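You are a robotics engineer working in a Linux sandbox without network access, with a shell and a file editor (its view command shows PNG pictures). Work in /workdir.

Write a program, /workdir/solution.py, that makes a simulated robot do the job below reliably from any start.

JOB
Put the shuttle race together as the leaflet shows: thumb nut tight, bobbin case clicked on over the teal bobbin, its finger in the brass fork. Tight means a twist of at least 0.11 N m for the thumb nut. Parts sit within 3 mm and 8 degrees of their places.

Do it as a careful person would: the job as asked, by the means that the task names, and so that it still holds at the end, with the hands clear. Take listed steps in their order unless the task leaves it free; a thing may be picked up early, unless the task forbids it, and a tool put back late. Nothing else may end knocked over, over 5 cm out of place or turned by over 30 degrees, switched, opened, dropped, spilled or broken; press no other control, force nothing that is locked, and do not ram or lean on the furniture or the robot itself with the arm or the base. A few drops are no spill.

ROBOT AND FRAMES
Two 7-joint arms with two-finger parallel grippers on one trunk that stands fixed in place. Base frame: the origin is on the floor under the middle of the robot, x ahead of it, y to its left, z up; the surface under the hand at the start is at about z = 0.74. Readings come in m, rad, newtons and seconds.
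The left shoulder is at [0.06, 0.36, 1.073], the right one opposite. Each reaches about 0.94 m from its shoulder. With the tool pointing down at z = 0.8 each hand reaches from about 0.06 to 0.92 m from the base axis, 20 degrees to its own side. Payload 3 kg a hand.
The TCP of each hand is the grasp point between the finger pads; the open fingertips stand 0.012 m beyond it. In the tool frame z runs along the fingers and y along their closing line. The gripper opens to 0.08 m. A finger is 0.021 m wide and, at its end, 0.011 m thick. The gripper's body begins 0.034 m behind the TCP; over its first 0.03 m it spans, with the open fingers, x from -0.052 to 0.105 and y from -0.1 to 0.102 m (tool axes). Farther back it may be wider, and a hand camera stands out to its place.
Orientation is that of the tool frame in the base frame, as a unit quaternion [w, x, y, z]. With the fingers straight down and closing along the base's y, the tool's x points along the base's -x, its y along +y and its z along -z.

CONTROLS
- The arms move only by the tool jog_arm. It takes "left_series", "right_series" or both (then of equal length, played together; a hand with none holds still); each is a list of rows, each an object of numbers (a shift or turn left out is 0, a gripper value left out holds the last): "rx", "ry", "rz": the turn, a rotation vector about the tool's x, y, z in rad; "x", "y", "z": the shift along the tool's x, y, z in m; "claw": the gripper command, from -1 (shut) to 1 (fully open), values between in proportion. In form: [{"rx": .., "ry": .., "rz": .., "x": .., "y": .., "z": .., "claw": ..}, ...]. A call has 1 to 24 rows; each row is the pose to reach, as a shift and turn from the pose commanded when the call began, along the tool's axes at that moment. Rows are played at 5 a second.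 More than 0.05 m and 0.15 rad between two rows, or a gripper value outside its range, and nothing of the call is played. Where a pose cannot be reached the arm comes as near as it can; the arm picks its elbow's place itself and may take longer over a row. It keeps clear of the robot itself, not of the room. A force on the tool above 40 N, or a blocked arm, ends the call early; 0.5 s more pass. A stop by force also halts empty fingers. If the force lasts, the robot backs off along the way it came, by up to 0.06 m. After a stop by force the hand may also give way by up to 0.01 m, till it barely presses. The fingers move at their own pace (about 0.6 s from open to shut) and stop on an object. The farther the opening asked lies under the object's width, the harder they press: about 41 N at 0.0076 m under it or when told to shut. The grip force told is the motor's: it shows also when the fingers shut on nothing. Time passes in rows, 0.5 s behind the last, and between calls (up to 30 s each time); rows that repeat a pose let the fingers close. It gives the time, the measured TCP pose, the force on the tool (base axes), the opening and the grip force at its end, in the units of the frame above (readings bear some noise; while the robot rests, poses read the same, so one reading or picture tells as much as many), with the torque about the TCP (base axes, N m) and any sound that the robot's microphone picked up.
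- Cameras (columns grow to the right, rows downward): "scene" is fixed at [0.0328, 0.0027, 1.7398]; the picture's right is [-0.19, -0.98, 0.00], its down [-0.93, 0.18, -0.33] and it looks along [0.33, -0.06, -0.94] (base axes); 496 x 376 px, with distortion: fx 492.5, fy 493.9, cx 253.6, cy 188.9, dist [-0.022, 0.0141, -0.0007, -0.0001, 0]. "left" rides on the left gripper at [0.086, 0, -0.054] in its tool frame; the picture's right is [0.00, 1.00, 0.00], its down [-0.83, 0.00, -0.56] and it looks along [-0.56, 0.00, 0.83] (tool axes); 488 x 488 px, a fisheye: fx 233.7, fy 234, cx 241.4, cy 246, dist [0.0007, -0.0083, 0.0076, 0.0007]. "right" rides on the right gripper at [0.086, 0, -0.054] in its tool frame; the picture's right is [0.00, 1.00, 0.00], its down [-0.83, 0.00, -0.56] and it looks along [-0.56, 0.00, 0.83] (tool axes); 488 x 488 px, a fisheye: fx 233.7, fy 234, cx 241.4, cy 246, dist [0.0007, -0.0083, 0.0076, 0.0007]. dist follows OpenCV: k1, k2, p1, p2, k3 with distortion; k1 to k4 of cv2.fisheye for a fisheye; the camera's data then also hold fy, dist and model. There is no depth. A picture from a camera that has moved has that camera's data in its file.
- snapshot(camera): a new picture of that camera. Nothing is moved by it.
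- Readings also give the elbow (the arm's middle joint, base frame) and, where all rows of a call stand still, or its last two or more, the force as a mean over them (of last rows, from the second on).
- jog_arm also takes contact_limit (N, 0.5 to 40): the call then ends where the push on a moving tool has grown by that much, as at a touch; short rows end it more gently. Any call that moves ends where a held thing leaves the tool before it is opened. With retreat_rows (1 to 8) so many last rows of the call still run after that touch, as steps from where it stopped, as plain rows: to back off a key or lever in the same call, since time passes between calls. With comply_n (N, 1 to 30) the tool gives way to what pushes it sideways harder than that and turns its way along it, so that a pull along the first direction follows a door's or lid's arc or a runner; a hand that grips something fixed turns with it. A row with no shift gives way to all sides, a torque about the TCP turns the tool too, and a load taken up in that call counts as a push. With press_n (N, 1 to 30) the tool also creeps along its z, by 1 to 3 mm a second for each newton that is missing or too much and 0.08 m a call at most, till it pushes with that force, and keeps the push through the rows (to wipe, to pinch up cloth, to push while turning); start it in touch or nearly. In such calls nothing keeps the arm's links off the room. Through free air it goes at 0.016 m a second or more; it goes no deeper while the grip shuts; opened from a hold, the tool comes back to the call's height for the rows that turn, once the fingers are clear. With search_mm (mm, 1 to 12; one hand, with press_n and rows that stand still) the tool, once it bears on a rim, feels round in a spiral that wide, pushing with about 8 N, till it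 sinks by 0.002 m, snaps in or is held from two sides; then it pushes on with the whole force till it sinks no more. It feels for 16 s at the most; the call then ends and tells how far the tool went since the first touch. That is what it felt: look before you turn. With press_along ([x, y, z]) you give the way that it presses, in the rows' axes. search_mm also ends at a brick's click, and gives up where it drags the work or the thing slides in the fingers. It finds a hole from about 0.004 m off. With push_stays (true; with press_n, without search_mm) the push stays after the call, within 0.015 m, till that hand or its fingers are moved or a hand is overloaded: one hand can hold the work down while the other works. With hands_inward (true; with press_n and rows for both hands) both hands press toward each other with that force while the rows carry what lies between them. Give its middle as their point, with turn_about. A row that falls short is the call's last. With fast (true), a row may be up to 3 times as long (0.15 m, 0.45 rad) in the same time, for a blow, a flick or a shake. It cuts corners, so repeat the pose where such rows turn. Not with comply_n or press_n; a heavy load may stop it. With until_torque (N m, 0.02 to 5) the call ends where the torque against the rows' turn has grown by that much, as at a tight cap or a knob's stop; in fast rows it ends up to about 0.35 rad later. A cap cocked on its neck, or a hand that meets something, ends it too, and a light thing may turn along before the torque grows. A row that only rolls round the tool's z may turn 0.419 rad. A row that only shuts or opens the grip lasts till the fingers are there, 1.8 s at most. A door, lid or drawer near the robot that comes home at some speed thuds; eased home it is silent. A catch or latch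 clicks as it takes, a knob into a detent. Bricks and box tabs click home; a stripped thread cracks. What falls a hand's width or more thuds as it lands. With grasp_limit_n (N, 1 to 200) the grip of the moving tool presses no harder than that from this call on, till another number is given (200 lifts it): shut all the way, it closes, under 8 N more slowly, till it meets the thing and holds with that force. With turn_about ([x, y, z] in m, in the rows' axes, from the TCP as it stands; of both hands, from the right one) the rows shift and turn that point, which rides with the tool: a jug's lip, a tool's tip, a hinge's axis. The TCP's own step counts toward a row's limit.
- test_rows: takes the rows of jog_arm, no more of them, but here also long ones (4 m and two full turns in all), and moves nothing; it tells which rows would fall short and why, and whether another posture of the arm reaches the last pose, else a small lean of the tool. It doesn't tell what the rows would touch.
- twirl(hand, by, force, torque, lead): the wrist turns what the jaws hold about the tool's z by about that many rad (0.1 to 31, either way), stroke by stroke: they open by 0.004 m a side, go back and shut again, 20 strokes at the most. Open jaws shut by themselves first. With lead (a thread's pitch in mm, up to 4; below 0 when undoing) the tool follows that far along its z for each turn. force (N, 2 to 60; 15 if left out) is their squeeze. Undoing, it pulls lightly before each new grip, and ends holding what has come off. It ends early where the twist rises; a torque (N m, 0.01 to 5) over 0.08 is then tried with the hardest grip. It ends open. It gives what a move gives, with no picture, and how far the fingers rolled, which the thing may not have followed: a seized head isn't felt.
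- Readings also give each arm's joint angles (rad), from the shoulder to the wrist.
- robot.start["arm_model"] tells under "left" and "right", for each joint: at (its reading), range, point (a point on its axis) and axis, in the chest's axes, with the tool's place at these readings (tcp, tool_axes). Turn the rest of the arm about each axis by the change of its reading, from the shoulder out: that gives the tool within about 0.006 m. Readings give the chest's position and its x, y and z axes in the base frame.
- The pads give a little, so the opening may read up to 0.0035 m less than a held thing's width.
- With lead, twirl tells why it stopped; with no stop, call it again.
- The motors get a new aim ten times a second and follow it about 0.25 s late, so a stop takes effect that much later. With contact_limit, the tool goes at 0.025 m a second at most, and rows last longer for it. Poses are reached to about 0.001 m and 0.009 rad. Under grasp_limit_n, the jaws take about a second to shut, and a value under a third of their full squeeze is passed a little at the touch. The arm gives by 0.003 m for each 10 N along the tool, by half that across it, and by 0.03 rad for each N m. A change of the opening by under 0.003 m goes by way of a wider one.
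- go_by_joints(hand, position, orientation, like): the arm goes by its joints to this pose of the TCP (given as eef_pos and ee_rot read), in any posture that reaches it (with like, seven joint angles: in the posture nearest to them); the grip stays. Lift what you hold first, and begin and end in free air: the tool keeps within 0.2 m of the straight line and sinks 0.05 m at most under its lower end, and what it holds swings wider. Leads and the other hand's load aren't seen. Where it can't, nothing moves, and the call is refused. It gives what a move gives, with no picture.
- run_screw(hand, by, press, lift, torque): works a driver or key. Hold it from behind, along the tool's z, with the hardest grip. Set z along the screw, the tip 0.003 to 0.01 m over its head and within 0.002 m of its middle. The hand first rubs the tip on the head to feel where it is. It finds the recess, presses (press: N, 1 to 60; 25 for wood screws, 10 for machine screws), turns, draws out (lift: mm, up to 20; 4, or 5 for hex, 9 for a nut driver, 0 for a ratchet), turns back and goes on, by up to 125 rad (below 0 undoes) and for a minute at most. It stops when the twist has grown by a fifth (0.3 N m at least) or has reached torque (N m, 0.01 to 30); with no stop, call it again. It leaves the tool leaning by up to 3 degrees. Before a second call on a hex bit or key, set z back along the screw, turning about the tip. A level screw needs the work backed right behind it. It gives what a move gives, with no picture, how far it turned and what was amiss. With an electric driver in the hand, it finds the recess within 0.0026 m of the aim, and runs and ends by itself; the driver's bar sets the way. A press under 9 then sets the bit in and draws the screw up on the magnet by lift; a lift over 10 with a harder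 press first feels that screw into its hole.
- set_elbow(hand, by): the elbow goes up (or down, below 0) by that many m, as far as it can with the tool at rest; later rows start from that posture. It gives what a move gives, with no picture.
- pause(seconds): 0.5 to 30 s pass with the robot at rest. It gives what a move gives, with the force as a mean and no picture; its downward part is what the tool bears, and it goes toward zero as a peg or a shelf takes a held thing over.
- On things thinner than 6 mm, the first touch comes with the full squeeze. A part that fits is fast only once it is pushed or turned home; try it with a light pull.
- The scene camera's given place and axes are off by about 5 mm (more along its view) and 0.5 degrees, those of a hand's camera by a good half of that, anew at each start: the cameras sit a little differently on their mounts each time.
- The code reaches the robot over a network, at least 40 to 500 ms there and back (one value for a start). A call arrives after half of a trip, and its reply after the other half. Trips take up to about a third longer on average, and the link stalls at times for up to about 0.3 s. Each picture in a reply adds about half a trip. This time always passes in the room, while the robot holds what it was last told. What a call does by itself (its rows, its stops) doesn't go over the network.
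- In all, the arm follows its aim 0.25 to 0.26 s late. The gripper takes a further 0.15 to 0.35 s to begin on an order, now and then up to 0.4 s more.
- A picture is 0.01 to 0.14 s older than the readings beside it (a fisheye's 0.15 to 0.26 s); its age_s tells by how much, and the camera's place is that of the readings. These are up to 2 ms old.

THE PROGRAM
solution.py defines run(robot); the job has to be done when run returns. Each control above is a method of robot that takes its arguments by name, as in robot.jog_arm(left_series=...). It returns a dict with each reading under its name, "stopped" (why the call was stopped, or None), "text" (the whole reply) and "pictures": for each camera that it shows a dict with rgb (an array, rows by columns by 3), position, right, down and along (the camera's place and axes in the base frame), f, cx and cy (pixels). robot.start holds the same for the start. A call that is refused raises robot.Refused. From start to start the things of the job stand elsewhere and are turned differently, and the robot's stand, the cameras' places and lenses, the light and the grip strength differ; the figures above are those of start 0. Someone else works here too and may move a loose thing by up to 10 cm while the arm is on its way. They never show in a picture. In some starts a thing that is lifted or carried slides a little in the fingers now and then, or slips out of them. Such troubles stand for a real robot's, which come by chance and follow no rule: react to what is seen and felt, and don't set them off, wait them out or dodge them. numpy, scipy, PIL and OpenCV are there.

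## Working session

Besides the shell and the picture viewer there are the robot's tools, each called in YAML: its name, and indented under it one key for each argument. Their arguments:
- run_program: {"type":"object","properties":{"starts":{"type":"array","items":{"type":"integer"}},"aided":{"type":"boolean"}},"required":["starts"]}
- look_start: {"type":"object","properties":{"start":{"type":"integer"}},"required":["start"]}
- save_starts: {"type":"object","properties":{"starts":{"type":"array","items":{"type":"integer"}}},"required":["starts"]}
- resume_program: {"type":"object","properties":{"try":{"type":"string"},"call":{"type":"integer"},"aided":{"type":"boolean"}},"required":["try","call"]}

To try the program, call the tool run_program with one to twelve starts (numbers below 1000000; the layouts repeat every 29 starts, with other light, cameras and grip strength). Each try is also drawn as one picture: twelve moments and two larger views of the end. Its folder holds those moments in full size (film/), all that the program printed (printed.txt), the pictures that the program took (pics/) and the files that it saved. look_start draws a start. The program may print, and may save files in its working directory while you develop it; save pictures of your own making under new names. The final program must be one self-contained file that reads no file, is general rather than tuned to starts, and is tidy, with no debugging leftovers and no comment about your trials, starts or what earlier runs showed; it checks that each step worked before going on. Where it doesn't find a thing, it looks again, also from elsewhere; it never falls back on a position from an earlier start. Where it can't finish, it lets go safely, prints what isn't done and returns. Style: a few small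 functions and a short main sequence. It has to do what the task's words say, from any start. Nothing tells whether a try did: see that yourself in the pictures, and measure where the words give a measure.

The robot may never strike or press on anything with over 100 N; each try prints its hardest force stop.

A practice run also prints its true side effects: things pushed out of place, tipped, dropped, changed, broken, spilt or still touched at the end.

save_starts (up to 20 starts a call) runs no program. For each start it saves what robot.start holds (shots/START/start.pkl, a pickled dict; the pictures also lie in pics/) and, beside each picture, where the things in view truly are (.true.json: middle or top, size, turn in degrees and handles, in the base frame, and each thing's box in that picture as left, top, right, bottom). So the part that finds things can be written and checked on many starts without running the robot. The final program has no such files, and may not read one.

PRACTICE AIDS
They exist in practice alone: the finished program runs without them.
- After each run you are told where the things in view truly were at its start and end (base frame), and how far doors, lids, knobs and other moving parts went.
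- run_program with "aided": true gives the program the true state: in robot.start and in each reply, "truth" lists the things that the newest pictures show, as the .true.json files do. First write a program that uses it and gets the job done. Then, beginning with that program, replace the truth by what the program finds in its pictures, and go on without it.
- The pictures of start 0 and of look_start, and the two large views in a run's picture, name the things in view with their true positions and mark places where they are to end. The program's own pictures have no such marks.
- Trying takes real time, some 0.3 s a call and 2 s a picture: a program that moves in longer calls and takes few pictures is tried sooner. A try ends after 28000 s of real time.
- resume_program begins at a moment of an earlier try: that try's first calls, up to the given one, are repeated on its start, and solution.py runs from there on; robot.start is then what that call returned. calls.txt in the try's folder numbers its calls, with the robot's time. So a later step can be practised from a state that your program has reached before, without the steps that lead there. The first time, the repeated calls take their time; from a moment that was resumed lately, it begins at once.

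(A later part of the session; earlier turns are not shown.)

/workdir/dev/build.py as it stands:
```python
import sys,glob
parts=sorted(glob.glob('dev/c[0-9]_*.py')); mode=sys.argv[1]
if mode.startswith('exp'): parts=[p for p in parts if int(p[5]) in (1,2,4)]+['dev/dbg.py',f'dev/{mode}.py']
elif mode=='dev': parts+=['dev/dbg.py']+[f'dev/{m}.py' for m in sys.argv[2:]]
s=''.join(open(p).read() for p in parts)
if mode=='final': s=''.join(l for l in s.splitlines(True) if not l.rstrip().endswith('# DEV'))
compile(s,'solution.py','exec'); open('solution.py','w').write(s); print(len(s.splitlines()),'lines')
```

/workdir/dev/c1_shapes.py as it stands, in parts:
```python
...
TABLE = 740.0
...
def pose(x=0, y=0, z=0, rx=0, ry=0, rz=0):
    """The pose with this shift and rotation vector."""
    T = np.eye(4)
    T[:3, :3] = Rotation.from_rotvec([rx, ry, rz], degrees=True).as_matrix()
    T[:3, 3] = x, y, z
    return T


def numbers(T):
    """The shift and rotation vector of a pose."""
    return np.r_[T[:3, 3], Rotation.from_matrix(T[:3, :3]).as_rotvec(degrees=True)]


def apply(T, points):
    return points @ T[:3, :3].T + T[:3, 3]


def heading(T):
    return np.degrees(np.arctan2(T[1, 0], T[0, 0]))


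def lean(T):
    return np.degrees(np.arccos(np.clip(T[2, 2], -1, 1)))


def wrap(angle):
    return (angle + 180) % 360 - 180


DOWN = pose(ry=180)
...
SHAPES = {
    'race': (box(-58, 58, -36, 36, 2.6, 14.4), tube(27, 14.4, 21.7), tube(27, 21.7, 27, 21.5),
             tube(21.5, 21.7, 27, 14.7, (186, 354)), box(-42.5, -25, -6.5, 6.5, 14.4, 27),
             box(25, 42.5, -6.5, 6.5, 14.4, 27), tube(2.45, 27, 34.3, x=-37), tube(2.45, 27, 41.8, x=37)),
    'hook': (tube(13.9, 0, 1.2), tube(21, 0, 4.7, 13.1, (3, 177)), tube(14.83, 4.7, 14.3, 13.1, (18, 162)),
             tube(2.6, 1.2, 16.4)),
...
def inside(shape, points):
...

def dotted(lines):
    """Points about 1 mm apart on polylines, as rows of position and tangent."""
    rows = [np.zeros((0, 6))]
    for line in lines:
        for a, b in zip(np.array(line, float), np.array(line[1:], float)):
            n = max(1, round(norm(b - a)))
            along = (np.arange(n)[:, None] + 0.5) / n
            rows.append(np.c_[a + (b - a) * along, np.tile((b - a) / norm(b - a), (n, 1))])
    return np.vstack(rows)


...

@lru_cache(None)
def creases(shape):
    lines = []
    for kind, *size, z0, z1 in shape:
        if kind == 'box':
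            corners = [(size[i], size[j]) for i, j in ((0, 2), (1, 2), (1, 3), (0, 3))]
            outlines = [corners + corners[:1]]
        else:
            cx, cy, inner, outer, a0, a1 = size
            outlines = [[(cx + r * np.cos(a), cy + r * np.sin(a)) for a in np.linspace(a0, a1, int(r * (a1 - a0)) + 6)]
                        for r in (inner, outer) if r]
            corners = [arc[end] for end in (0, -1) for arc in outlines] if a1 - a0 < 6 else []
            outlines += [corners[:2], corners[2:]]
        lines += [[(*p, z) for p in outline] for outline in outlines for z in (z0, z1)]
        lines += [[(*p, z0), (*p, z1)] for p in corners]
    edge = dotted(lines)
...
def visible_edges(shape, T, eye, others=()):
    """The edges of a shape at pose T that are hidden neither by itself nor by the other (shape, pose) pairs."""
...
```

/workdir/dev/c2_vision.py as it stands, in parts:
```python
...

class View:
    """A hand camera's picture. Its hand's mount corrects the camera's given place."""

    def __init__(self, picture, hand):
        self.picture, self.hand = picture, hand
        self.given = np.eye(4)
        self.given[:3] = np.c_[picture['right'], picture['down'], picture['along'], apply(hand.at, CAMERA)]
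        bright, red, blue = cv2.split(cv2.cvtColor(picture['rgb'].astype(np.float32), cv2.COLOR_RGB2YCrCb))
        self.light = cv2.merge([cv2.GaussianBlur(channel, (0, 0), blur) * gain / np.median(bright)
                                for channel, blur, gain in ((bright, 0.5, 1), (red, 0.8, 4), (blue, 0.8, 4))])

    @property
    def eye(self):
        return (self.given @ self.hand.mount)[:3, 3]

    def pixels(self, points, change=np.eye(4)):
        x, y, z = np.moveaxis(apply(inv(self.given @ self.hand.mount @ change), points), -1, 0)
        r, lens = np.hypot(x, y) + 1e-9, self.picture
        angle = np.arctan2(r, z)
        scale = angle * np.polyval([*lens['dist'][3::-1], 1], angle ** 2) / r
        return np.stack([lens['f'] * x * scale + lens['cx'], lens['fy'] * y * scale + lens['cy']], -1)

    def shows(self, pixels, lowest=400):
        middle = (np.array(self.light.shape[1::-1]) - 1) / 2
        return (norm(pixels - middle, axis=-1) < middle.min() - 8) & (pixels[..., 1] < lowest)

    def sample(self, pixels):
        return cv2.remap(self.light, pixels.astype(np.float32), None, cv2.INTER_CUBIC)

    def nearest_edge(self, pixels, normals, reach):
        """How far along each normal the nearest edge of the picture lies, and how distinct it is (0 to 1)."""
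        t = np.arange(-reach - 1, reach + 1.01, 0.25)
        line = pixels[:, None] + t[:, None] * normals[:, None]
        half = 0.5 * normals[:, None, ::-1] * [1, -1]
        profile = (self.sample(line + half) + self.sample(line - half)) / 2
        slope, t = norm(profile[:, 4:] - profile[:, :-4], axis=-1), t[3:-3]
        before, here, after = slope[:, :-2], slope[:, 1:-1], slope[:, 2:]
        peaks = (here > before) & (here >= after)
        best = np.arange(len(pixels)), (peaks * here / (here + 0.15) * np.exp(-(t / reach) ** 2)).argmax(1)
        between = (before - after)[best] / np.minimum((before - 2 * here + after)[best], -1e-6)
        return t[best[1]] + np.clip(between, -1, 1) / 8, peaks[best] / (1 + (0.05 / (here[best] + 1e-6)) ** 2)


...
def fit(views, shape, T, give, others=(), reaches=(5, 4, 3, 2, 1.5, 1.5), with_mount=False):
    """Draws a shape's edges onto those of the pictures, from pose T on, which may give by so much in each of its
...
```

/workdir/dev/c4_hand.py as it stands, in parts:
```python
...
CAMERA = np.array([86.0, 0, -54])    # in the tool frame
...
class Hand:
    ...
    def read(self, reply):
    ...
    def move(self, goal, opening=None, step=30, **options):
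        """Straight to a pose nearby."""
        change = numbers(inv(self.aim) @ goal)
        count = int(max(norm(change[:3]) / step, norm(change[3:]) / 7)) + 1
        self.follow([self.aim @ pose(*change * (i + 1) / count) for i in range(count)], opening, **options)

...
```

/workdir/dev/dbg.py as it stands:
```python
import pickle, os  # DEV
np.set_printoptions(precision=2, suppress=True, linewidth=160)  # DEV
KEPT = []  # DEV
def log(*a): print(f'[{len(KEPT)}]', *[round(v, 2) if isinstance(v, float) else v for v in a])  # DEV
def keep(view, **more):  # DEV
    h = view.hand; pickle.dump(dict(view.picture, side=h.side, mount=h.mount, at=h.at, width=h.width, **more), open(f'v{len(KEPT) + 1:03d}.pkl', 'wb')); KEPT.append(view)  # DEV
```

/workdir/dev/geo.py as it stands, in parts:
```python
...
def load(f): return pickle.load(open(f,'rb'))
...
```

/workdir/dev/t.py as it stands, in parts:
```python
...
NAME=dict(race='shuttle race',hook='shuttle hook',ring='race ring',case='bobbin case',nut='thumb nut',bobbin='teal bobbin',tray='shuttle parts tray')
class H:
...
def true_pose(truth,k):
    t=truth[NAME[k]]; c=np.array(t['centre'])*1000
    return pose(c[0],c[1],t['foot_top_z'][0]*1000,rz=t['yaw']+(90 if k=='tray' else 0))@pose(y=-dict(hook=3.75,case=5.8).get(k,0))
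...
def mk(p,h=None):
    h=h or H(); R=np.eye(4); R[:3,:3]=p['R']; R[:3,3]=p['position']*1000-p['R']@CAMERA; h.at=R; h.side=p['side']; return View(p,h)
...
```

```bash
cd /workdir && grep -h -E "left the tool|slid" runs/024_start*/printed.txt | cut -c1-190 | awk '/left the tool/{print; next} {print}' | grep -v "slid \[ *-\?0\.[0-9]* *-\?0\.[0-9]* *-\?[01]\.[0-9]* *\] tilt 0" | head -50; grep -l "left the tool" runs/0*/printed.txt
```

```text
[3] hook 0 [16.8 16.8 16.8 16.8 16.8 16.8] slid [0.03 0.09 0.4 ] tilt 1 12.6 t 19.4
[11]   jog stopped in row 1 (right hand): the held thing left the tool; the commanded pose is now the measured one [ 0.81 -0.02 -0.3   0.14 -0.08 -0.13] {}
[12] nut 0 [19.  14.9] slid [ 0.81  0.34 19.9 ] tilt 0 0.0 t 75.6
[24] bobbin 1 [18.7 18.7 18.7 18.7 18.7 18.7] slid [-0.99 -0.02  0.5 ] tilt 1 20.9 t 155.0
[4] hook 0 [16.5 16.5 16.5 16.5 16.5 16.5] slid [ 1.09 -0.49  0.03] tilt 1 15.6 t 25.4
[7] bobbin 0 [21.8 18.6 18.6 18.6 18.6 18.6] slid [-1.93  1.01 48.19] tilt 0 0.0 t 47.4
[13] nut 0 [18.9 18.9 18.9 18.9 18.9 18.9] slid [ 0.39 -0.33  0.6 ] tilt 1 16.9 t 91.8
[19] nut 1 [18.6 18.6 18.6 18.6 18.6 18.6] slid [ 0.55  1.03 -0.61] tilt 1 28.3 t 130.2
[25] bobbin 1 [18.3 18.3 18.3 18.3 18.3 18.3] slid [ 0.88 -0.32  0.31] tilt 1 28.3 t 168.7
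[6] bobbin 0 [18.8 18.8 18.8 18.8 18.8 18.8] slid [-0.34 -0.53  3.2 ] tilt 0 13.4 t 36.9
[8]   jog stopped in row 1 (right hand): the held thing left the tool; the commanded pose is now the measured one [ 0.68  0.06 18.9   0.12 -0.11  0.05] {}
[9] ring 0 [13. 10. 10.] slid [-4.   -0.4  21.11] tilt 0 0.2 t 53.8
[21] case 1 [24.7 24.7 24.7 24.7 24.7 24.7] slid [-1.46  0.55 55.8 ] tilt 0 0.0 t 128.0
[4] hook 0 [16.6 16.6 16.6 16.6 16.6 16.6] slid [-0.04 -0.32  0.21] tilt 1 17.4 t 22.6
[6]   jog stopped in row 1 (right hand): the held thing left the tool; the commanded pose is now the measured one [ 1.21  1.37 -0.4   0.21 -0.14 -0.15] {}
[7] bobbin 0 [19.6 19.6 19.6 16.4] slid [ 1.07 -0.29 60.21] tilt 0 0.1 t 41.6
[25] bobbin 1 [19.  19.  19.  19.  19.1 19.1] slid [ 0.57 -0.82 -0.1 ] tilt 1 44.1 t 160.6
[4] hook 0 [16.5 16.5 16.5 16.5 16.5 16.5] slid [0.11 0.05 2.98] tilt 0 20.8 t 31.6
[13] nut 0 [19.1 19.1 19.1 19.1 19.1 19.1] slid [0.37 1.   0.1 ] tilt 0 20.1 t 98.1
[9] ring 0 [13.1 13.1 13.1 13.1 13.1 13.1] slid [ 1.15 -1.14  5.1 ] tilt 11 14.9 t 62.1
runs/018_start2/printed.txt
runs/019_start2/printed.txt
runs/020_start2/printed.txt
runs/023_start2/printed.txt
runs/024_start2/printed.txt
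runs/024_start31/printed.txt
runs/024_start37/printed.txt
```

```bash
cd /workdir && python3 - <<'E'
s=open('dev/c1_shapes.py').read()
s=s.replace('''def dotted(lines):''','''@lru_cache(None)
def lattice(shape):
    """Points that fill a shape."""
    points = np.mgrid[-96:96:1.5, -117:117:1.5, 0.3:42:1.5].reshape(3, -1).T
    return points[inside(shape, points)]


def lying(name, tip, spin=0):
    """The pose of a part that is tipped over by so much and rests on z = 0, its middle on the z axis."""
    T = pose(rx=tip) @ pose(rz=spin)
    points = apply(T, creases(SHAPES[name])[:, :3])
    return pose(*-points.mean(0)[:2] * (tip > 0), -points[:, 2].min() * (tip > 0)) @ T


def dotted(lines):''')
open('dev/c1_shapes.py','w').write(s)
s=open('dev/c2_vision.py').read()
s=s.replace('''
    @property
    def eye(self):''','''        red, green, blue = cv2.split(np.log(cv2.GaussianBlur(picture['rgb'].astype(np.float32), (0, 0), 1) + 3))
        self.tint = cv2.merge([(green - (red + blue) / 2) / 0.05, (red - blue) / 0.16])

    @property
    def eye(self):''')
s=s.replace('''    def sample(self, pixels):
        return cv2.remap(self.light, pixels.astype(np.float32), None, cv2.INTER_CUBIC)
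''','''    def sharpness(self, points):
        """How well the picture shows these points of a level surface."""
        sight = points - self.eye
        return 9e4 * (sight[..., 2] / (sight ** 2).sum(-1)) ** 2 * self.shows(self.pixels(points), FINGERS_ROW)

    def coloured(self, name):
        """Where the picture has the colour of this thing."""
        *tint, tolerance = TINTS[name]
        return (norm(self.tint - self.hand.table_tint - tint, axis=-1) < tolerance).astype(np.float32)
''')
s=s.replace("(self.sample(line + half) + self.sample(line - half))","(sample(self.light, line + half) + sample(self.light, line - half))")
s=s.replace('''class View:''','''FINGERS_ROW = 292    # the hand's own fingers fill its picture from this row on
# How much greener and redder than the table each thing is, and the tolerance.
TINTS = {'table': (0, 0, 1), 'tray': (0.2, 4.1, 2), 'nut': (6.6, 8.4, 4), 'ring': (-2.8, -3.7, 2),
         **dict.fromkeys(('race', 'hook', 'bobbin', 'case'), (-1.9, -0.15, 0.9))}


def sample(image, pixels):
    return cv2.remap(image, pixels.astype(np.float32), None, cv2.INTER_CUBIC)


class View:''')
open('dev/c2_vision.py','w').write(s)
E
cat > dev/c3_search.py <<'E'


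# ---------------------------------------------------------------- finding things

ROUND = ('bobbin', 'nut')
# The ways in which a part can lie other than upright: how far it is tipped, and how it is turned about its axis.
TIPPED = {'bobbin': [(90, 0)], 'nut': [(93, 0), (180, 0)], 'ring': [(170, 0)], 'hook': [(187, 0), (110, 180)],
          'case': [(90, 0), (90, 115), (90, -115), (180, 0)]}


def level_grid(middle, half, cell):
    x, y = np.meshgrid(*(m + np.arange(-h, h + 1, cell) for m, h in zip(middle, half)), indexing='ij')
    return np.stack([x, y, 0 * x], -1)


def template(shape, rest, cell):
    """The level edges of a shape lying in this way, seen from above: places, directions and heights."""
    edge = visible_edges(shape, rest, np.array([0, 0, 400]))
    points, tangents = apply(rest, edge[:, :3]), edge[:, 3:] @ rest[:3, :3].T
    level = np.flatnonzero(abs(tangents[:, 2]) < 0.6)
    level = level[::max(round(cell), len(level) // 90)]
    return points[level] @ [1, 1j, 0], np.angle(tangents[level] @ [1, 1j, 0]), 2 * np.round(points[level, 2] / 2)


def edge_maps(view, points, mask):
    """How distinct the picture's edges within a mask are on a grid of points, for each of eight directions."""
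    pixels = view.pixels(points)
    dx, dy = np.gradient(cv2.GaussianBlur(sample(view.light, pixels), (0, 0), 0.7), axis=(0, 1))
    edges = ((dy - 1j * dx) ** 2).sum(-1)
    edges *= sample(mask, pixels) * view.shows(pixels, FINGERS_ROW) / (abs(edges) + 0.03 ** 2)
    return [(edges * np.exp(-1j * np.pi * k / 4)).real.astype(np.float32) for k in range(8)]


def sightings(view, name, rests, ground):
    """For each way of lying, the poses at which the picture shows a thing best, as (score, pose)."""
    shape, far = SHAPES[name], view.eye[2] - TABLE
    size = norm(creases(shape)[:, :2], axis=1).max() + 12
    cell = far / 130 * max(1, size / 35) ** 0.6
    rim = int(size / cell) + 1
    grid = level_grid((view.eye + 0.35 * far * view.given[:3, 2])[:2], [0.75 * far + size] * 2, cell)
    grid[..., 2] = ground(grid)
    mask = cv2.dilate(cv2.morphologyEx(view.coloured(name), cv2.MORPH_OPEN, np.ones((2, 2))), np.ones((7, 7)))
    maps = lru_cache(None)(lambda z: edge_maps(view, grid + [0, 0, z], mask))
    spots, found = grid[rim:-rim, rim:-rim], []
    for rest in rests if mask.any() else ():
        places, directions, heights = template(shape, rest, cell)
        count = 1 if name in ROUND and lean(rest) % 180 == 0 else int(4 * abs(places).max() / cell)
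        scores = np.zeros((count, *spots.shape[:2]), np.float32)
        for score, turn in zip(scores, np.arange(count) * 2 * np.pi / count):
            cells = np.round(places * np.exp(1j * turn) / cell) + rim * (1 + 1j)
            for at, k, z in zip(cells, np.round((directions + turn) * 8 / np.pi).astype(int) % 8, heights):
                score += maps(z)[k][int(at.real):, int(at.imag):][:len(score), :len(score)]
        scores *= (spots[..., 2] < TABLE + 45) / len(places)
        peaks = np.argwhere((scores > 0.25) & (scores == ndimage.maximum_filter(scores, (count // 4 + 1, 9, 9), mode='wrap')))
        for k, i, j in sorted(peaks, key=lambda peak: -scores[tuple(peak)])[:6]:
            found.append((scores[k, i, j], pose(*spots[i, j], rz=360 * k / count) @ rest))
    return sorted(found, key=lambda sighting: -sighting[0])
E
cat >> dev/t.py <<'E'
def start_data(s):
    ps=[load(f'data/{s}/survey{k}.pkl') for k in range(8)]; tr={}; hs=dict(left=H(),right=H())
    for p in ps: tr.update(p['truth'])
    vs=[mk(p,hs[p['side']]) for p in ps]; g=level_grid((520,0),(70,450),6)+[0,0,TABLE]
    for h in hs.values(): h.table_tint=np.median(np.vstack([sample(v.tint,v.pixels(g))[v.sharpness(g)>0.03] for v in vs if v.hand is h]),0)
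    return vs,tr,hs
def true_ground(tr):
    T=true_pose(tr,'tray')
    def ground(P):
        q=apply(inv(T),P); return TABLE+6*((abs(q[...,0])<95)&(abs(q[...,1])<115))+9*(np.hypot(q[...,0]-44,q[...,1]-48)<22)
    return ground
E
cat > dev/t9.py <<'E'
from t import *
from multiprocessing import Pool
def one(s):
    vs,tr,hs=start_data(s); out=[]
    for k in('race','hook','ring','case','nut','bobbin'):
        p=load(f'data/{s}/{k}.pkl'); v=mk(p,hs[p['side']])
        if NAME[k] not in p['truth']: continue
        T0=true_pose(p['truth'],k); tilt=p['truth'][NAME[k]]['tilt']
        for j in ([k] if k not in('hook','case','bobbin') else ('hook','case','bobbin')):
            for r,rest in enumerate([(0,0)]+TIPPED.get(j,[])):
                t0=time.time(); f=sightings(v,j,[lying(j,*rest)],true_ground(tr)); t1=time.time()-t0
                near=[x for x in f if norm((x[1]-T0)[:2,3])<22][:2]; res=[]
                for sc,T in near:
                    T2,sup=fit([v],SHAPES[j],T,(3,3,3,4,4,9) if j!='ring' else (3,3,6,10,10,9)); res.append((sup,sc,T2))
                sup,sc,T2=max(res,key=lambda x:x[0]) if res else (0,0,T0)
                out.append((s,k,j,r,tilt,sc,sup,norm((T2-T0)[:2,3]),wrap(heading(T2)-heading(T0)),lean(T2),t1,v.eye[2]-TABLE))
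    return out
if __name__=='__main__':
    with Pool(2) as P: R=sum(P.map(one,range(int(sys.argv[1]),int(sys.argv[2]))),[])
    pickle.dump(R,open('/tmp/close.pkl','wb'))
    for key in sorted({r[1:4] for r in R}):
        a=np.array([r[4:] for r in R if r[1:4]==key]); print(key,len(a),'score',np.percentile(a[:,1],[0,10,50,90,100]),'support',np.percentile(a[:,2],[0,10,50,90,100]),'t %.2f'%a[:,6].mean())
    for r in R:
        if r[1]==r[2] and r[3]==0 and (r[6]<0.4 or r[7]>7 or (abs(r[8])>4 and r[1] not in ROUND) or abs(r[9]-r[4])>4): print(r[:5],np.array(r[5:]))
E
time OMP_NUM_THREADS=1 python3 dev/t9.py 0 29
```

```text
('bobbin', 'bobbin', 0) 29 score [0.51 0.61 0.75 0.92 0.94] support [0.58 0.67 0.77 0.88 0.91] t 0.10
('bobbin', 'bobbin', 1) 29 score [0.   0.46 0.61 0.68 0.79] support [0.   0.19 0.26 0.32 0.33] t 0.34
('bobbin', 'case', 0) 29 score [0.   0.   0.27 0.3  0.32] support [0.   0.   0.22 0.28 0.3 ] t 0.75
('bobbin', 'case', 1) 29 score [0.   0.33 0.38 0.42 0.46] support [0.   0.19 0.24 0.28 0.35] t 0.57
('bobbin', 'case', 2) 29 score [0.   0.   0.27 0.32 0.34] support [0.   0.   0.21 0.25 0.3 ] t 0.72
('bobbin', 'case', 3) 29 score [0.   0.   0.27 0.32 0.35] support [0.   0.   0.2  0.23 0.27] t 0.68
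('bobbin', 'case', 4) 29 score [0.   0.   0.   0.32 0.35] support [0.   0.   0.   0.23 0.26] t 0.57
('bobbin', 'hook', 0) 29 score [0.   0.   0.   0.   0.27] support [0.   0.   0.   0.   0.26] t 0.82
('bobbin', 'hook', 1) 29 score [0.   0.   0.25 0.29 0.31] support [0.   0.   0.1  0.17 0.19] t 0.84
('bobbin', 'hook', 2) 29 score [0. 0. 0. 0. 0.] support [0. 0. 0. 0. 0.] t 0.96
('case', 'bobbin', 0) 29 score [0.26 0.28 0.36 0.43 0.5 ] support [0.22 0.23 0.3  0.37 0.41] t 0.10
('case', 'bobbin', 1) 29 score [0.52 0.55 0.6  0.74 0.79] support [0.22 0.23 0.31 0.42 0.51] t 0.35
('case', 'case', 0) 29 score [0.3  0.57 0.64 0.69 0.77] support [0.18 0.56 0.62 0.74 0.77] t 0.77
('case', 'case', 1) 29 score [0.37 0.4  0.46 0.52 0.55] support [0.22 0.25 0.3  0.37 0.39] t 0.55
('case', 'case', 2) 29 score [0.31 0.34 0.37 0.42 0.43] support [0.2  0.25 0.29 0.33 0.34] t 0.70
('case', 'case', 3) 29 score [0.34 0.35 0.39 0.42 0.46] support [0.21 0.23 0.28 0.34 0.37] t 0.69
('case', 'case', 4) 29 score [0.   0.65 0.75 0.8  0.82] support [0.   0.59 0.74 0.85 0.89] t 0.59
('case', 'hook', 0) 29 score [0.   0.29 0.35 0.4  0.46] support [0.   0.29 0.32 0.36 0.41] t 0.81
('case', 'hook', 1) 29 score [0.   0.33 0.38 0.41 0.43] support [0.   0.22 0.27 0.34 0.35] t 0.82
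('case', 'hook', 2) 29 score [0.   0.   0.28 0.33 0.35] support [0.   0.   0.2  0.25 0.28] t 0.95
('hook', 'bobbin', 0) 29 score [0.26 0.29 0.35 0.46 0.52] support [0.15 0.25 0.33 0.4  0.44] t 0.10
('hook', 'bobbin', 1) 29 score [0.55 0.56 0.62 0.68 0.69] support [0.28 0.3  0.34 0.38 0.4 ] t 0.35
('hook', 'case', 0) 29 score [0.34 0.4  0.48 0.51 0.54] support [0.32 0.39 0.45 0.5  0.52] t 0.67
('hook', 'case', 1) 29 score [0.42 0.46 0.5  0.57 0.61] support [0.27 0.28 0.34 0.4  0.43] t 0.51
('hook', 'case', 2) 29 score [0.35 0.36 0.39 0.44 0.46] support [0.2  0.27 0.32 0.39 0.41] t 0.69
('hook', 'case', 3) 29 score [0.35 0.37 0.4  0.45 0.52] support [0.26 0.26 0.33 0.39 0.4 ] t 0.68
('hook', 'case', 4) 29 score [0.56 0.57 0.63 0.67 0.73] support [0.48 0.61 0.68 0.73 0.78] t 0.59
('hook', 'hook', 0) 29 score [0.55 0.57 0.64 0.76 0.78] support [0.52 0.57 0.7  0.75 0.82] t 0.83
('hook', 'hook', 1) 29 score [0.36 0.38 0.47 0.63 0.8 ] support [0.22 0.36 0.56 0.73 0.81] t 0.84
('hook', 'hook', 2) 29 score [0.   0.   0.34 0.36 0.41] support [0.   0.   0.26 0.3  0.36] t 0.93
('nut', 'nut', 0) 29 score [0.6  0.77 0.91 0.95 0.96] support [0.66 0.71 0.79 0.87 0.9 ] t 0.10
('nut', 'nut', 1) 29 score [0.41 0.52 0.63 0.72 0.81] support [0.22 0.25 0.29 0.34 0.36] t 0.60
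('nut', 'nut', 2) 29 score [0.55 0.67 0.84 0.94 0.95] support [0.46 0.51 0.54 0.57 0.58] t 0.13
('race', 'race', 0) 29 score [0.47 0.52 0.63 0.69 0.7 ] support [0.2  0.55 0.64 0.69 0.73] t 0.72
('ring', 'ring', 0) 29 score [0.38 0.51 0.72 0.84 0.88] support [0.19 0.33 0.7  0.73 0.77] t 0.66
('ring', 'ring', 1) 29 score [0.48 0.61 0.77 0.83 0.85] support [0.3  0.61 0.7  0.73 0.78] t 0.84
(0, 'ring', 'ring', 0, 7) [  0.57   0.49   5.8  173.4    5.27   0.46 131.9 ]
(1, 'hook', 'hook', 0, 0) [  0.78   0.61   3.12  -0.84   4.94   0.86 129.4 ]
(2, 'hook', 'hook', 0, 0) [  0.58   0.67   4.93 -10.32   1.55   1.07 130.  ]
(4, 'ring', 'ring', 0, 7) [  0.38   0.23   6.83  -0.74   1.74   0.95 130.  ]
(5, 'hook', 'hook', 0, 0) [  0.76   0.55   0.96   0.32   5.86   1.2  130.1 ]
(6, 'case', 'case', 0, 90) [  0.3    0.18   4.28  80.51   0.71   0.5  131.1 ]
(8, 'hook', 'hook', 0, 0) [  0.75   0.57   0.57   0.08   7.13   0.7  130.  ]
(10, 'hook', 'hook', 0, 0) [  0.75   0.62   4.6   -0.34   5.54   0.75 127.5 ]
(12, 'nut', 'nut', 0, 0) [  0.96   0.84   8.19 160.94   2.71   0.14 130.7 ]
(15, 'hook', 'hook', 0, 0) [  0.64   0.59   1.92   1.37   4.55   0.86 127.8 ]
(15, 'ring', 'ring', 0, 16) [  0.58   0.3    3.07  -2.59   1.21   0.71 131.5 ]
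(16, 'ring', 'ring', 0, 5) [  0.54   0.36   5.69 179.58   5.14   0.75 128.5 ]
(17, 'race', 'race', 0, 0) [  0.47   0.2    1.77   2.42   2.51   0.39 131.4 ]
(18, 'ring', 'ring', 0, 13) [  0.63   0.34   5.03   0.38   9.51   0.36 133.3 ]
(18, 'case', 'case', 0, 0) [  0.6    0.57   3.64  -0.79   4.08   0.64 130.6 ]
(19, 'race', 'race', 0, 0) [   0.51    0.55    4.46 -179.76    0.34    0.74  131.1 ]
(19, 'hook', 'hook', 0, 0) [  0.63   0.71   4.7   -6.43   1.22   0.63 131.3 ]
(20, 'ring', 'ring', 0, 16) [   0.65    0.57    4.81 -179.91   15.55    0.64  130.3 ]
(21, 'race', 'race', 0, 0) [  0.55   0.65   7.21  -0.61   0.53   0.71 129.3 ]
(23, 'ring', 'ring', 0, 5) [  0.39   0.19   4.81  -8.59   7.63   0.62 128.7 ]
(26, 'ring', 'ring', 0, 14) [  0.72   0.62   0.74 179.63  13.37   1.08 130.  ]
(27, 'hook', 'hook', 0, 0) [  0.6    0.69   4.73  -7.22   0.5    0.82 130.5 ]
(28, 'hook', 'hook', 0, 0) [  0.74   0.56   5.53   0.69   5.47   0.74 129.4 ]
real	6m51.957s
user	11m37.722s
sys	0m21.158s
```

```bash
cd /workdir && cat > dev/exp5.py <<'E'

def rows(hand,goals):
    out=[]
    for goal in goals:
        step=numbers(inv(hand.aim)@goal); out.append(dict(zip(('x','y','z','rx','ry','rz'),[*step[:3]/1000,*np.radians(step[3:])])))
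    return out
def run(robot):
    hand=Hand(robot,'right'); left=Hand(robot,'left'); left.move(pose(400,500,1050)@DOWN)
    first=True
    for yaw in (0,90,-90):
        hand.move(pose(440,-300,900,rz=yaw/2)@DOWN); hand.move(pose(440,-300,900,rz=yaw)@DOWN)
        for z in (760,790,820,860,900,960):
            goals=[pose(440,-300,z,rz=yaw)@DOWN]+[pose(60+r*.97,-360+r*.25,z,rz=yaw)@DOWN for r in range(340,170,-10)]
            r=robot.test_rows(right_series=rows(hand,goals))
            if first: print(r); first=False
            print(yaw,z,r['text'][:150].replace('\n',' '))
    hand.move(pose(440,-300,900)@DOWN,20)
    hand.move(pose(470,300-100,900)@DOWN)
    for tilt in (-20,-30,-40,35,50,65):
        G=pose(470,200,TABLE+90,rz=60)@DOWN@pose(ry=tilt)
        hand.move(G); hand.move(pose(z=-30)@G,step=5,contact_limit=4)
        if not hand.stopped: hand.move(pose(z=-85)@G,step=2.5,contact_limit=4)
        print('tilt',tilt,'camera z',round(apply(hand.at,CAMERA)[2]-TABLE),'tcp z',round(hand.at[2,3]-TABLE,1),numbers(inv(G)@hand.at)[3:],hand.reply['right_torque'])
        hand.move(G)
E
python3 dev/build.py exp5; grep -A9 "^1 cam\|^21 cam" dev/layouts.txt | cut -c1-120 | head -20
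```

```text
413 lines
1 cam [0.3986 0.9343 1.2195] (376, 496, 3) 492.5 L [0.5607, 0.0032, 0.9905] R [0.4745, -0.4286, 1.078] (488, 488, 3) 233
     bobbin case [0.511, -0.334, 0.755] [0.025, 0.036, 0.018] 46.0 0 [0.746, 0.764]
     leaflet [0.813, -0.154, 0.873] [0.42, 0.193, 0.265] -99.0 0 [0.74, 1.005]
     race ring [0.49, 0.071, 0.746] [0.088, 0.054, 0.013] -139.0 0 [0.74, 0.753]
     shuttle hook [0.647, -0.209, 0.749] [0.042, 0.035, 0.018] -94.0 0 [0.74, 0.757]
     shuttle parts tray [0.525, -0.26, 0.747] [0.23, 0.19, 0.015] -90.0 0 [0.74, 0.755]
     shuttle race [0.605, -0.077, 0.761] [0.116, 0.072, 0.043] -8.0 0 [0.74, 0.783]
     teal bobbin [0.606, -0.385, 0.746] [0.02, 0.019, 0.012] -108.0 0 [0.74, 0.751]
     thumb nut [0.635, -0.319, 0.748] [0.02, 0.02, 0.016] -35.0 0 [0.74, 0.756]
2 cam [-0.0222  0.8515  1.3857] (376, 496, 3) 492.5 L [0.5215, 0.2271, 1.0498] R [0.574, -0.2276, 1.0904] (488, 488, 3) 
--
21 cam [0.1292 0.6638 1.1578] (376, 496, 3) 492.5 L [0.5677, 0.3318, 1.0311] R [0.6403, -0.1774, 1.0405] (488, 488, 3) 2
     bobbin case [0.511, -0.331, 0.749] [0.025, 0.036, 0.018] 119.0 0 [0.74, 0.758]
     leaflet [0.873, -0.033, 0.873] [0.42, 0.193, 0.265] -91.0 0 [0.74, 1.005]
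     race ring [0.528, -0.152, 0.752] [0.088, 0.054, 0.013] -34.0 0 [0.746, 0.759]
     shuttle hook [0.709, -0.095, 0.749] [0.042, 0.035, 0.018] -34.0 0 [0.74, 0.757]
     shuttle parts tray [0.575, -0.16, 0.747] [0.23, 0.19, 0.015] -90.0 0 [0.74, 0.755]
     shuttle race [0.572, 0.211, 0.761] [0.116, 0.072, 0.043] -148.0 0 [0.74, 0.783]
     teal bobbin [0.594, -0.255, 0.752] [0.02, 0.019, 0.012] -96.0 0 [0.746, 0.757]
     thumb nut [0.613, -0.032, 0.748] [0.02, 0.02, 0.016] -136.0 0 [0.74, 0.756]
```

run_program:
  starts: [3]

```text
start 3: the program crashed; ended at 63 s after 48 calls; force stops 0; side effects: none; picture: runs/026_start3/film.png
truly, at the start (base frame, m): shuttle race middle [0.457, -0.014, 0.761], turned 140.0 degrees; shuttle hook middle [0.493, -0.248, 0.755], turned 127.0 degrees; teal bobbin middle [0.627, -0.11, 0.746], turned 4.0 degrees; race ring middle [0.614, -0.208, 0.755], turned -104.0 degrees; thumb nut middle [0.581, -0.002, 0.748], turned 7.0 degrees; bobbin case middle [0.669, -0.352, 0.749], turned -171.0 degrees; shuttle parts tray middle [0.515, -0.274, 0.747], turned -85.0 degrees; yellow t-shirt middle [0.756, 0.3, 0.777]; green long-sleeved top middle [0.753, -0.503, 0.769]; leaflet middle [0.817, -0.069, 0.873], turned -83.0 degrees
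truly, at the end (base frame, m): shuttle race middle [0.457, -0.014, 0.761], turned 140.0 degrees; shuttle hook middle [0.493, -0.248, 0.755], turned 127.0 degrees; teal bobbin middle [0.627, -0.11, 0.746], turned 4.0 degrees; race ring middle [0.614, -0.208, 0.755], turned -104.0 degrees; thumb nut middle [0.581, -0.002, 0.748], turned 7.0 degrees; bobbin case middle [0.669, -0.352, 0.749], turned -171.0 degrees; yellow t-shirt middle [0.756, 0.3, 0.777]; leaflet middle [0.817, -0.069, 0.873], turned -83.0 degrees
 no clear 
[0]   jog stopped in row 20 (right hand): the force on the tool changed by as much as was asked; the commanded pose now  [-0.43 -0.88 -2.74 -0.1   0.13 -0.03] {'contact_limit': 4}
tilt -20 camera z 36 tcp z 14.9 [-0.1   0.13 -0.03] [-0.17, 0.01, -0.11]
[0]   jog stopped in row 20 (right hand): the force on the tool changed by as much as was asked; the commanded pose now  [-1.99  0.25 -2.58 -0.07  0.24  0.04] {'contact_limit': 4}
tilt -30 camera z 20 tcp z 15.4 [-0.07  0.24  0.04] [-0.07, -0.03, -0.04]
[0]   jog stopped in row 16 (right hand): the force on the tool changed by as much as was asked; the commanded pose now  [ -8.23   1.35 -10.84   0.03   0.18  -0.01] {'contact_limit': 4}
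tilt -40 camera z 10 tcp z 23.6 [ 0.03  0.18 -0.01] [0.0, 0.04, -0.01]
[0]   jog None [ 27.9    1.22 -34.79  -0.01  -5.13   0.13] {'contact_limit': 4}
[0]   jog None [ 30.44   1.26 -37.16  -0.01  -5.13   0.13] {'contact_limit': 4}
tilt 35 camera z 143 tcp z 52.9 [-0.01 -5.13  0.13] [0.0, -0.03, 0.0]
[0]   jog None [-16.29   1.33  31.44   0.03  -4.98   0.14] {}
[0]   jog None [-21.72   1.4   25.76  -0.07 -19.41  -0.13] {}
[0]   jog None [ 34.3    0.48 -20.73  -0.07 -19.41  -0.13] {'contact_limit': 4}
Traceback (most recent call last):
  File "solution.py", line 411, in run
    if not hand.stopped: hand.move(pose(z=-85)@G,step=2.5,contact_limit=4)
                         ~~~~~~~~~^^^^^^^^^^^^^^^^^^^^^^^^^^^^^^^^^^^^^^^^
  File "solution.py", line 349, in move
    self.follow([self.aim @ pose(*change * (i + 1) / count) for i in range(count)], opening, **options)
    ~~~~~~~~~~~^^^^^^^^^^^^^^^^^^^^^^^^^^^^^^^^^^^^^^^^^^^^^^^^^^^^^^^^^^^^^^^^^^^^^^^^^^^^^^^^^^^^^^^^
  File "solution.py", line 341, in follow
    self.jog(path[first:first + 20], opening, **options)
    ~~~~~~~~^^^^^^^^^^^^^^^^^^^^^^^^^^^^^^^^^^^^^^^^^^^^
  File "solution.py", line 330, in jog
    self.read(self.robot.jog_arm(**{self.side + '_series': rows}, **options))
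              ~~~~~~~~~~~~~~~~~~^^^^^^^^^^^^^^^^^^^^^^^^^^^^^^^^^^^^^^^^^^^^
Refused: row 1 steps farther than a row can; nothing moved
```

```bash
cd /workdir && head -1 runs/026_start3/printed.txt | cut -c1-1500; sed -n 2,19p runs/026_start3/printed.txt | cut -c1-170
```

```text
{'stopped': None, 'text': "right hand would fall short: row 16, 17, 18 (row 16: the arm would meet the robot's body; short by 0.01 m and 0.0 rad; no clear posture reaches the last pose from here; it does with the tool turned by [-0.367, 0.367, 0.0] rad about the base axes)", 'right hand would fall short': "row 16, 17, 18 (row 16: the arm would meet the robot's body; short by 0.01 m and 0.0 rad; no clear posture reaches the last pose from here; it does with the tool turned by [-0.367, 0.367, 0.0] rad about the base axes)", 'pictures': {}}
0 760 right hand would fall short: row 16, 17, 18 (row 16: the arm would meet the robot's body; short by 0.01 m and 0.0 rad; no clear posture reaches the la
0 790 right hand would fall short: row 14, 15, 16, 17, 18 (row 14: joint 4 at its end (1 is at the shoulder); short by 0.007 m and 0.0 rad; no clear posture
0 820 right hand would fall short: row 12, 13, 14, 15, 16, 17, 18 (row 12: joint 4 at its end (1 is at the shoulder); short by 0.009 m and 0.0 rad; another 
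0 860 right hand would fall short: row 11, 12, 13, 14, 15, 16, 17, 18 (row 11: joint 4 at its end (1 is at the shoulder); short by 0.009 m and 0.0 rad; anot
0 900 right hand would fall short: row 11, 12, 13, 14, 15, 16, 17, 18 (row 11: joint 4 at its end (1 is at the shoulder); short by 0.006 m and 0.0 rad; anot
0 960 right hand would fall short: row 13, 14, 15, 16, 17, 18 (row 13: joint 2, 4 at its end (1 is at the shoulder); short by 0.004 m and 0.0 rad; no clear 
90 760 right hand would fall short: row 16, 17, 18 (row 16: joint 4, 6 at its end (1 is at the shoulder); short by 0.012 m and 0.0 rad; no clear posture reac
90 790 right hand would fall short: row 13, 14, 15, 16, 17, 18 (row 13: joint 4 at its end (1 is at the shoulder); short by 0.004 m and 0.0 rad; no clear pos
90 820 right hand would fall short: row 12, 13, 14, 15, 16, 17, 18 (row 12: joint 4 at its end (1 is at the shoulder); short by 0.009 m and 0.0 rad; no clear
90 860 right hand would fall short: row 11, 12, 13, 14, 15, 16, 17, 18 (row 11: joint 4 at its end (1 is at the shoulder); short by 0.009 m and 0.0 rad; anot
90 900 right hand would fall short: row 11, 12, 13, 14, 15, 16, 17, 18 (row 11: joint 4 at its end (1 is at the shoulder); short by 0.006 m and 0.0 rad; anot
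90 960 right hand would fall short: row 12, 13, 14, 15, 16, 17, 18 (row 12: the arm would meet the robot's body; short by 0.004 m and 0.0 rad; no clear postu
-90 760 right hand would fall short: row 16, 17, 18 (row 16: joint 4, 6 at its end (1 is at the shoulder); short by 0.012 m and 0.0 rad; no clear posture reac
-90 790 right hand would fall short: row 13, 14, 15, 16, 17, 18 (row 13: the arm would meet the robot's body; short by 0.004 m and 0.0 rad; no clear posture r
-90 820 right hand would fall short: row 12, 13, 14, 15, 16, 17, 18 (row 12: joint 4 at its end (1 is at the shoulder); short by 0.009 m and 0.0 rad; no clear
-90 860 right hand would fall short: row 11, 12, 13, 14, 15, 16, 17, 18 (row 11: joint 4 at its end (1 is at the shoulder); short by 0.009 m and 0.0 rad; anot
-90 900 right hand would fall short: row 11, 12, 13, 14, 15, 16, 17, 18 (row 11: joint 4 at its end (1 is at the shoulder); short by 0.006 m and 0.0 rad; anot
-90 960 right hand would fall short: row 13, 14, 15, 16, 17, 18 (row 13: joint 2, 4 at its end (1 is at the shoulder); short by 0.004 m and 0.0 rad; no clear 
```

```bash
cd /workdir && cat > dev/exp5.py <<'E'

def run(robot):
    hand=Hand(robot,'right'); left=Hand(robot,'left'); left.move(pose(400,500,1050)@DOWN)
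    hand.move(pose(470,-100,900,rz=120)@DOWN,20)
    for tilt in (35,45,55,65,75):
        G=pose(470,-150,TABLE+90,rz=120)@DOWN@pose(ry=tilt)
        hand.move(G); hand.move(pose(z=-30)@G,step=5,contact_limit=4)
        if not hand.stopped: hand.move(pose(z=-85)@G,step=3,contact_limit=4)
        print('tilt',tilt,'camera z',round(apply(hand.at,CAMERA)[2]-TABLE),'tcp z',round(hand.at[2,3]-TABLE,1),numbers(inv(G)@hand.at)[3:],hand.reply['right_joint angles'])
        hand.move(G)
E
python3 dev/build.py exp5; grep -A9 "^7 cam" dev/layouts.txt | cut -c1-90 | head -0; python3 - <<'E'
import re
t=open('/workdir/dev/layouts.txt').read()
import ast
for b in re.split(r'\n(?=\d+ cam)',t):
    P=[(l.strip().split(' [')[0],ast.literal_eval('['+l.split('[')[1].split(']')[0]+']')) for l in b.splitlines()[1:] if '[' in l]
    tr=[p for n,p in P if 'tray' in n][0]; lf=[p for n,p in P if 'leaflet' in n][0]
    print(b.split()[0],tr[:2],lf[:2],end='; ')
E
```

```text
399 lines
0 [0.424, -0.268] [0.683, -0.118]; 1 [0.525, -0.26] [0.813, -0.154]; 2 [0.48, -0.204] [0.806, -0.072]; 3 [0.515, -0.274] [0.817, -0.069]; 4 [0.44, -0.04] [0.766, 0.082]; 5 [0.475, -0.21] [0.744, -0.084]; 6 [0.475, -0.26] [0.756, -0.114]; 7 [0.525, -0.06] [0.815, 0.062]; 8 [0.425, -0.21] [0.709, -0.073]; 9 [0.479, -0.072] [0.724, 0.063]; 10 [0.511, -0.272] [0.815, -0.151]; 11 [0.475, -0.11] [0.773, 0.064]; Traceback (most recent call last):
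  File "<stdin>", line 6, in <module>
IndexError: list index out of range
```

```bash
cd /workdir && sed -i 's/pose(470,-100,900,rz=120)/pose(480,-400,900,rz=90)/; s/pose(470,-150,TABLE+90,rz=120)/pose(480,-400,TABLE+90,rz=90)/' dev/exp5.py && python3 dev/build.py exp5
```

```text
399 lines
```

run_program:
  starts: [7]
  aided: true

```text
start 7: the program ran to its end; ended at 49 s after 22 calls; force stops 0; side effects: none; picture: runs/027_start7/film.png
truly, at the start (base frame, m): shuttle race middle [0.478, 0.239, 0.761], turned 109.0 degrees; shuttle hook middle [0.47, 0.119, 0.749], turned -49.0 degrees; teal bobbin middle [0.483, -0.115, 0.752], turned 154.0 degrees; race ring middle [0.638, -0.125, 0.753], turned -70.0 degrees; thumb nut middle [0.384, -0.072, 0.748], turned 179.0 degrees; bobbin case middle [0.624, 0.131, 0.749], turned 94.0 degrees; shuttle parts tray middle [0.525, -0.06, 0.747], turned -90.0 degrees; green long-sleeved top middle [0.753, -0.303, 0.769]; leaflet middle [0.815, 0.062, 0.873], turned -85.0 degrees; yellow t-shirt middle [0.756, 0.5, 0.777]
truly, at the end (base frame, m): shuttle race middle [0.478, 0.239, 0.761], turned 109.0 degrees; shuttle hook middle [0.47, 0.119, 0.749], turned -49.0 degrees; teal bobbin middle [0.483, -0.115, 0.752], turned 154.0 degrees; race ring middle [0.638, -0.125, 0.753], turned -70.0 degrees; thumb nut middle [0.384, -0.072, 0.748], turned 179.0 degrees; bobbin case middle [0.624, 0.131, 0.749], turned 94.0 degrees; green long-sleeved top middle [0.753, -0.303, 0.769]; shuttle parts tray middle [0.525, -0.06, 0.747], turned -90.0 degrees
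[0]   jog stopped in row 17 (right hand): the force on the tool changed by as much as was asked; the commanded pose now  [ 6.09  0.5  -9.04  0.16 -0.03  0.3 ] {'contact_limit': 4}
tilt 35 camera z 109 tcp z 15.9 [ 0.16 -0.03  0.3 ] [0.271, 0.45, -0.227, 2.463, -1.115, 0.576, -0.454]
[0]   jog stopped in row 17 (right hand): the force on the tool changed by as much as was asked; the commanded pose now  [ 7.57 -0.3  -7.85  0.07 -0.21  0.03] {'contact_limit': 4}
tilt 45 camera z 115 tcp z 15.9 [ 0.07 -0.21  0.03] [0.321, 0.494, -0.195, 2.417, -1.148, 0.761, -0.365]
[0]   jog stopped in row 17 (right hand): the force on the tool changed by as much as was asked; the commanded pose now  [ 9.58  0.5  -7.07 -0.    0.02  0.18] {'contact_limit': 4}
tilt 55 camera z 118 tcp z 16.9 [-0.    0.02  0.18] [0.379, 0.555, -0.169, 2.367, -1.154, 0.948, -0.295]
[0]   jog stopped in row 13 (right hand): the force on the tool changed by as much as was asked; the commanded pose now  [20.84 -0.6  -9.5  -0.02 -0.11  0.18] {'contact_limit': 4}
tilt 65 camera z 129 tcp z 27.9 [-0.02 -0.11  0.18] [0.431, 0.602, -0.155, 2.318, -1.141, 1.131, -0.267]
[0]   jog stopped in row 10 (right hand): the force on the tool changed by as much as was asked; the commanded pose now  [32.29 -0.6  -8.55  0.01 -0.17  0.11] {'contact_limit': 4}
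tilt 75 camera z 136 tcp z 38.4 [ 0.01 -0.17  0.11] [0.485, 0.667, -0.152, 2.265, -1.133, 1.304, -0.241]
```

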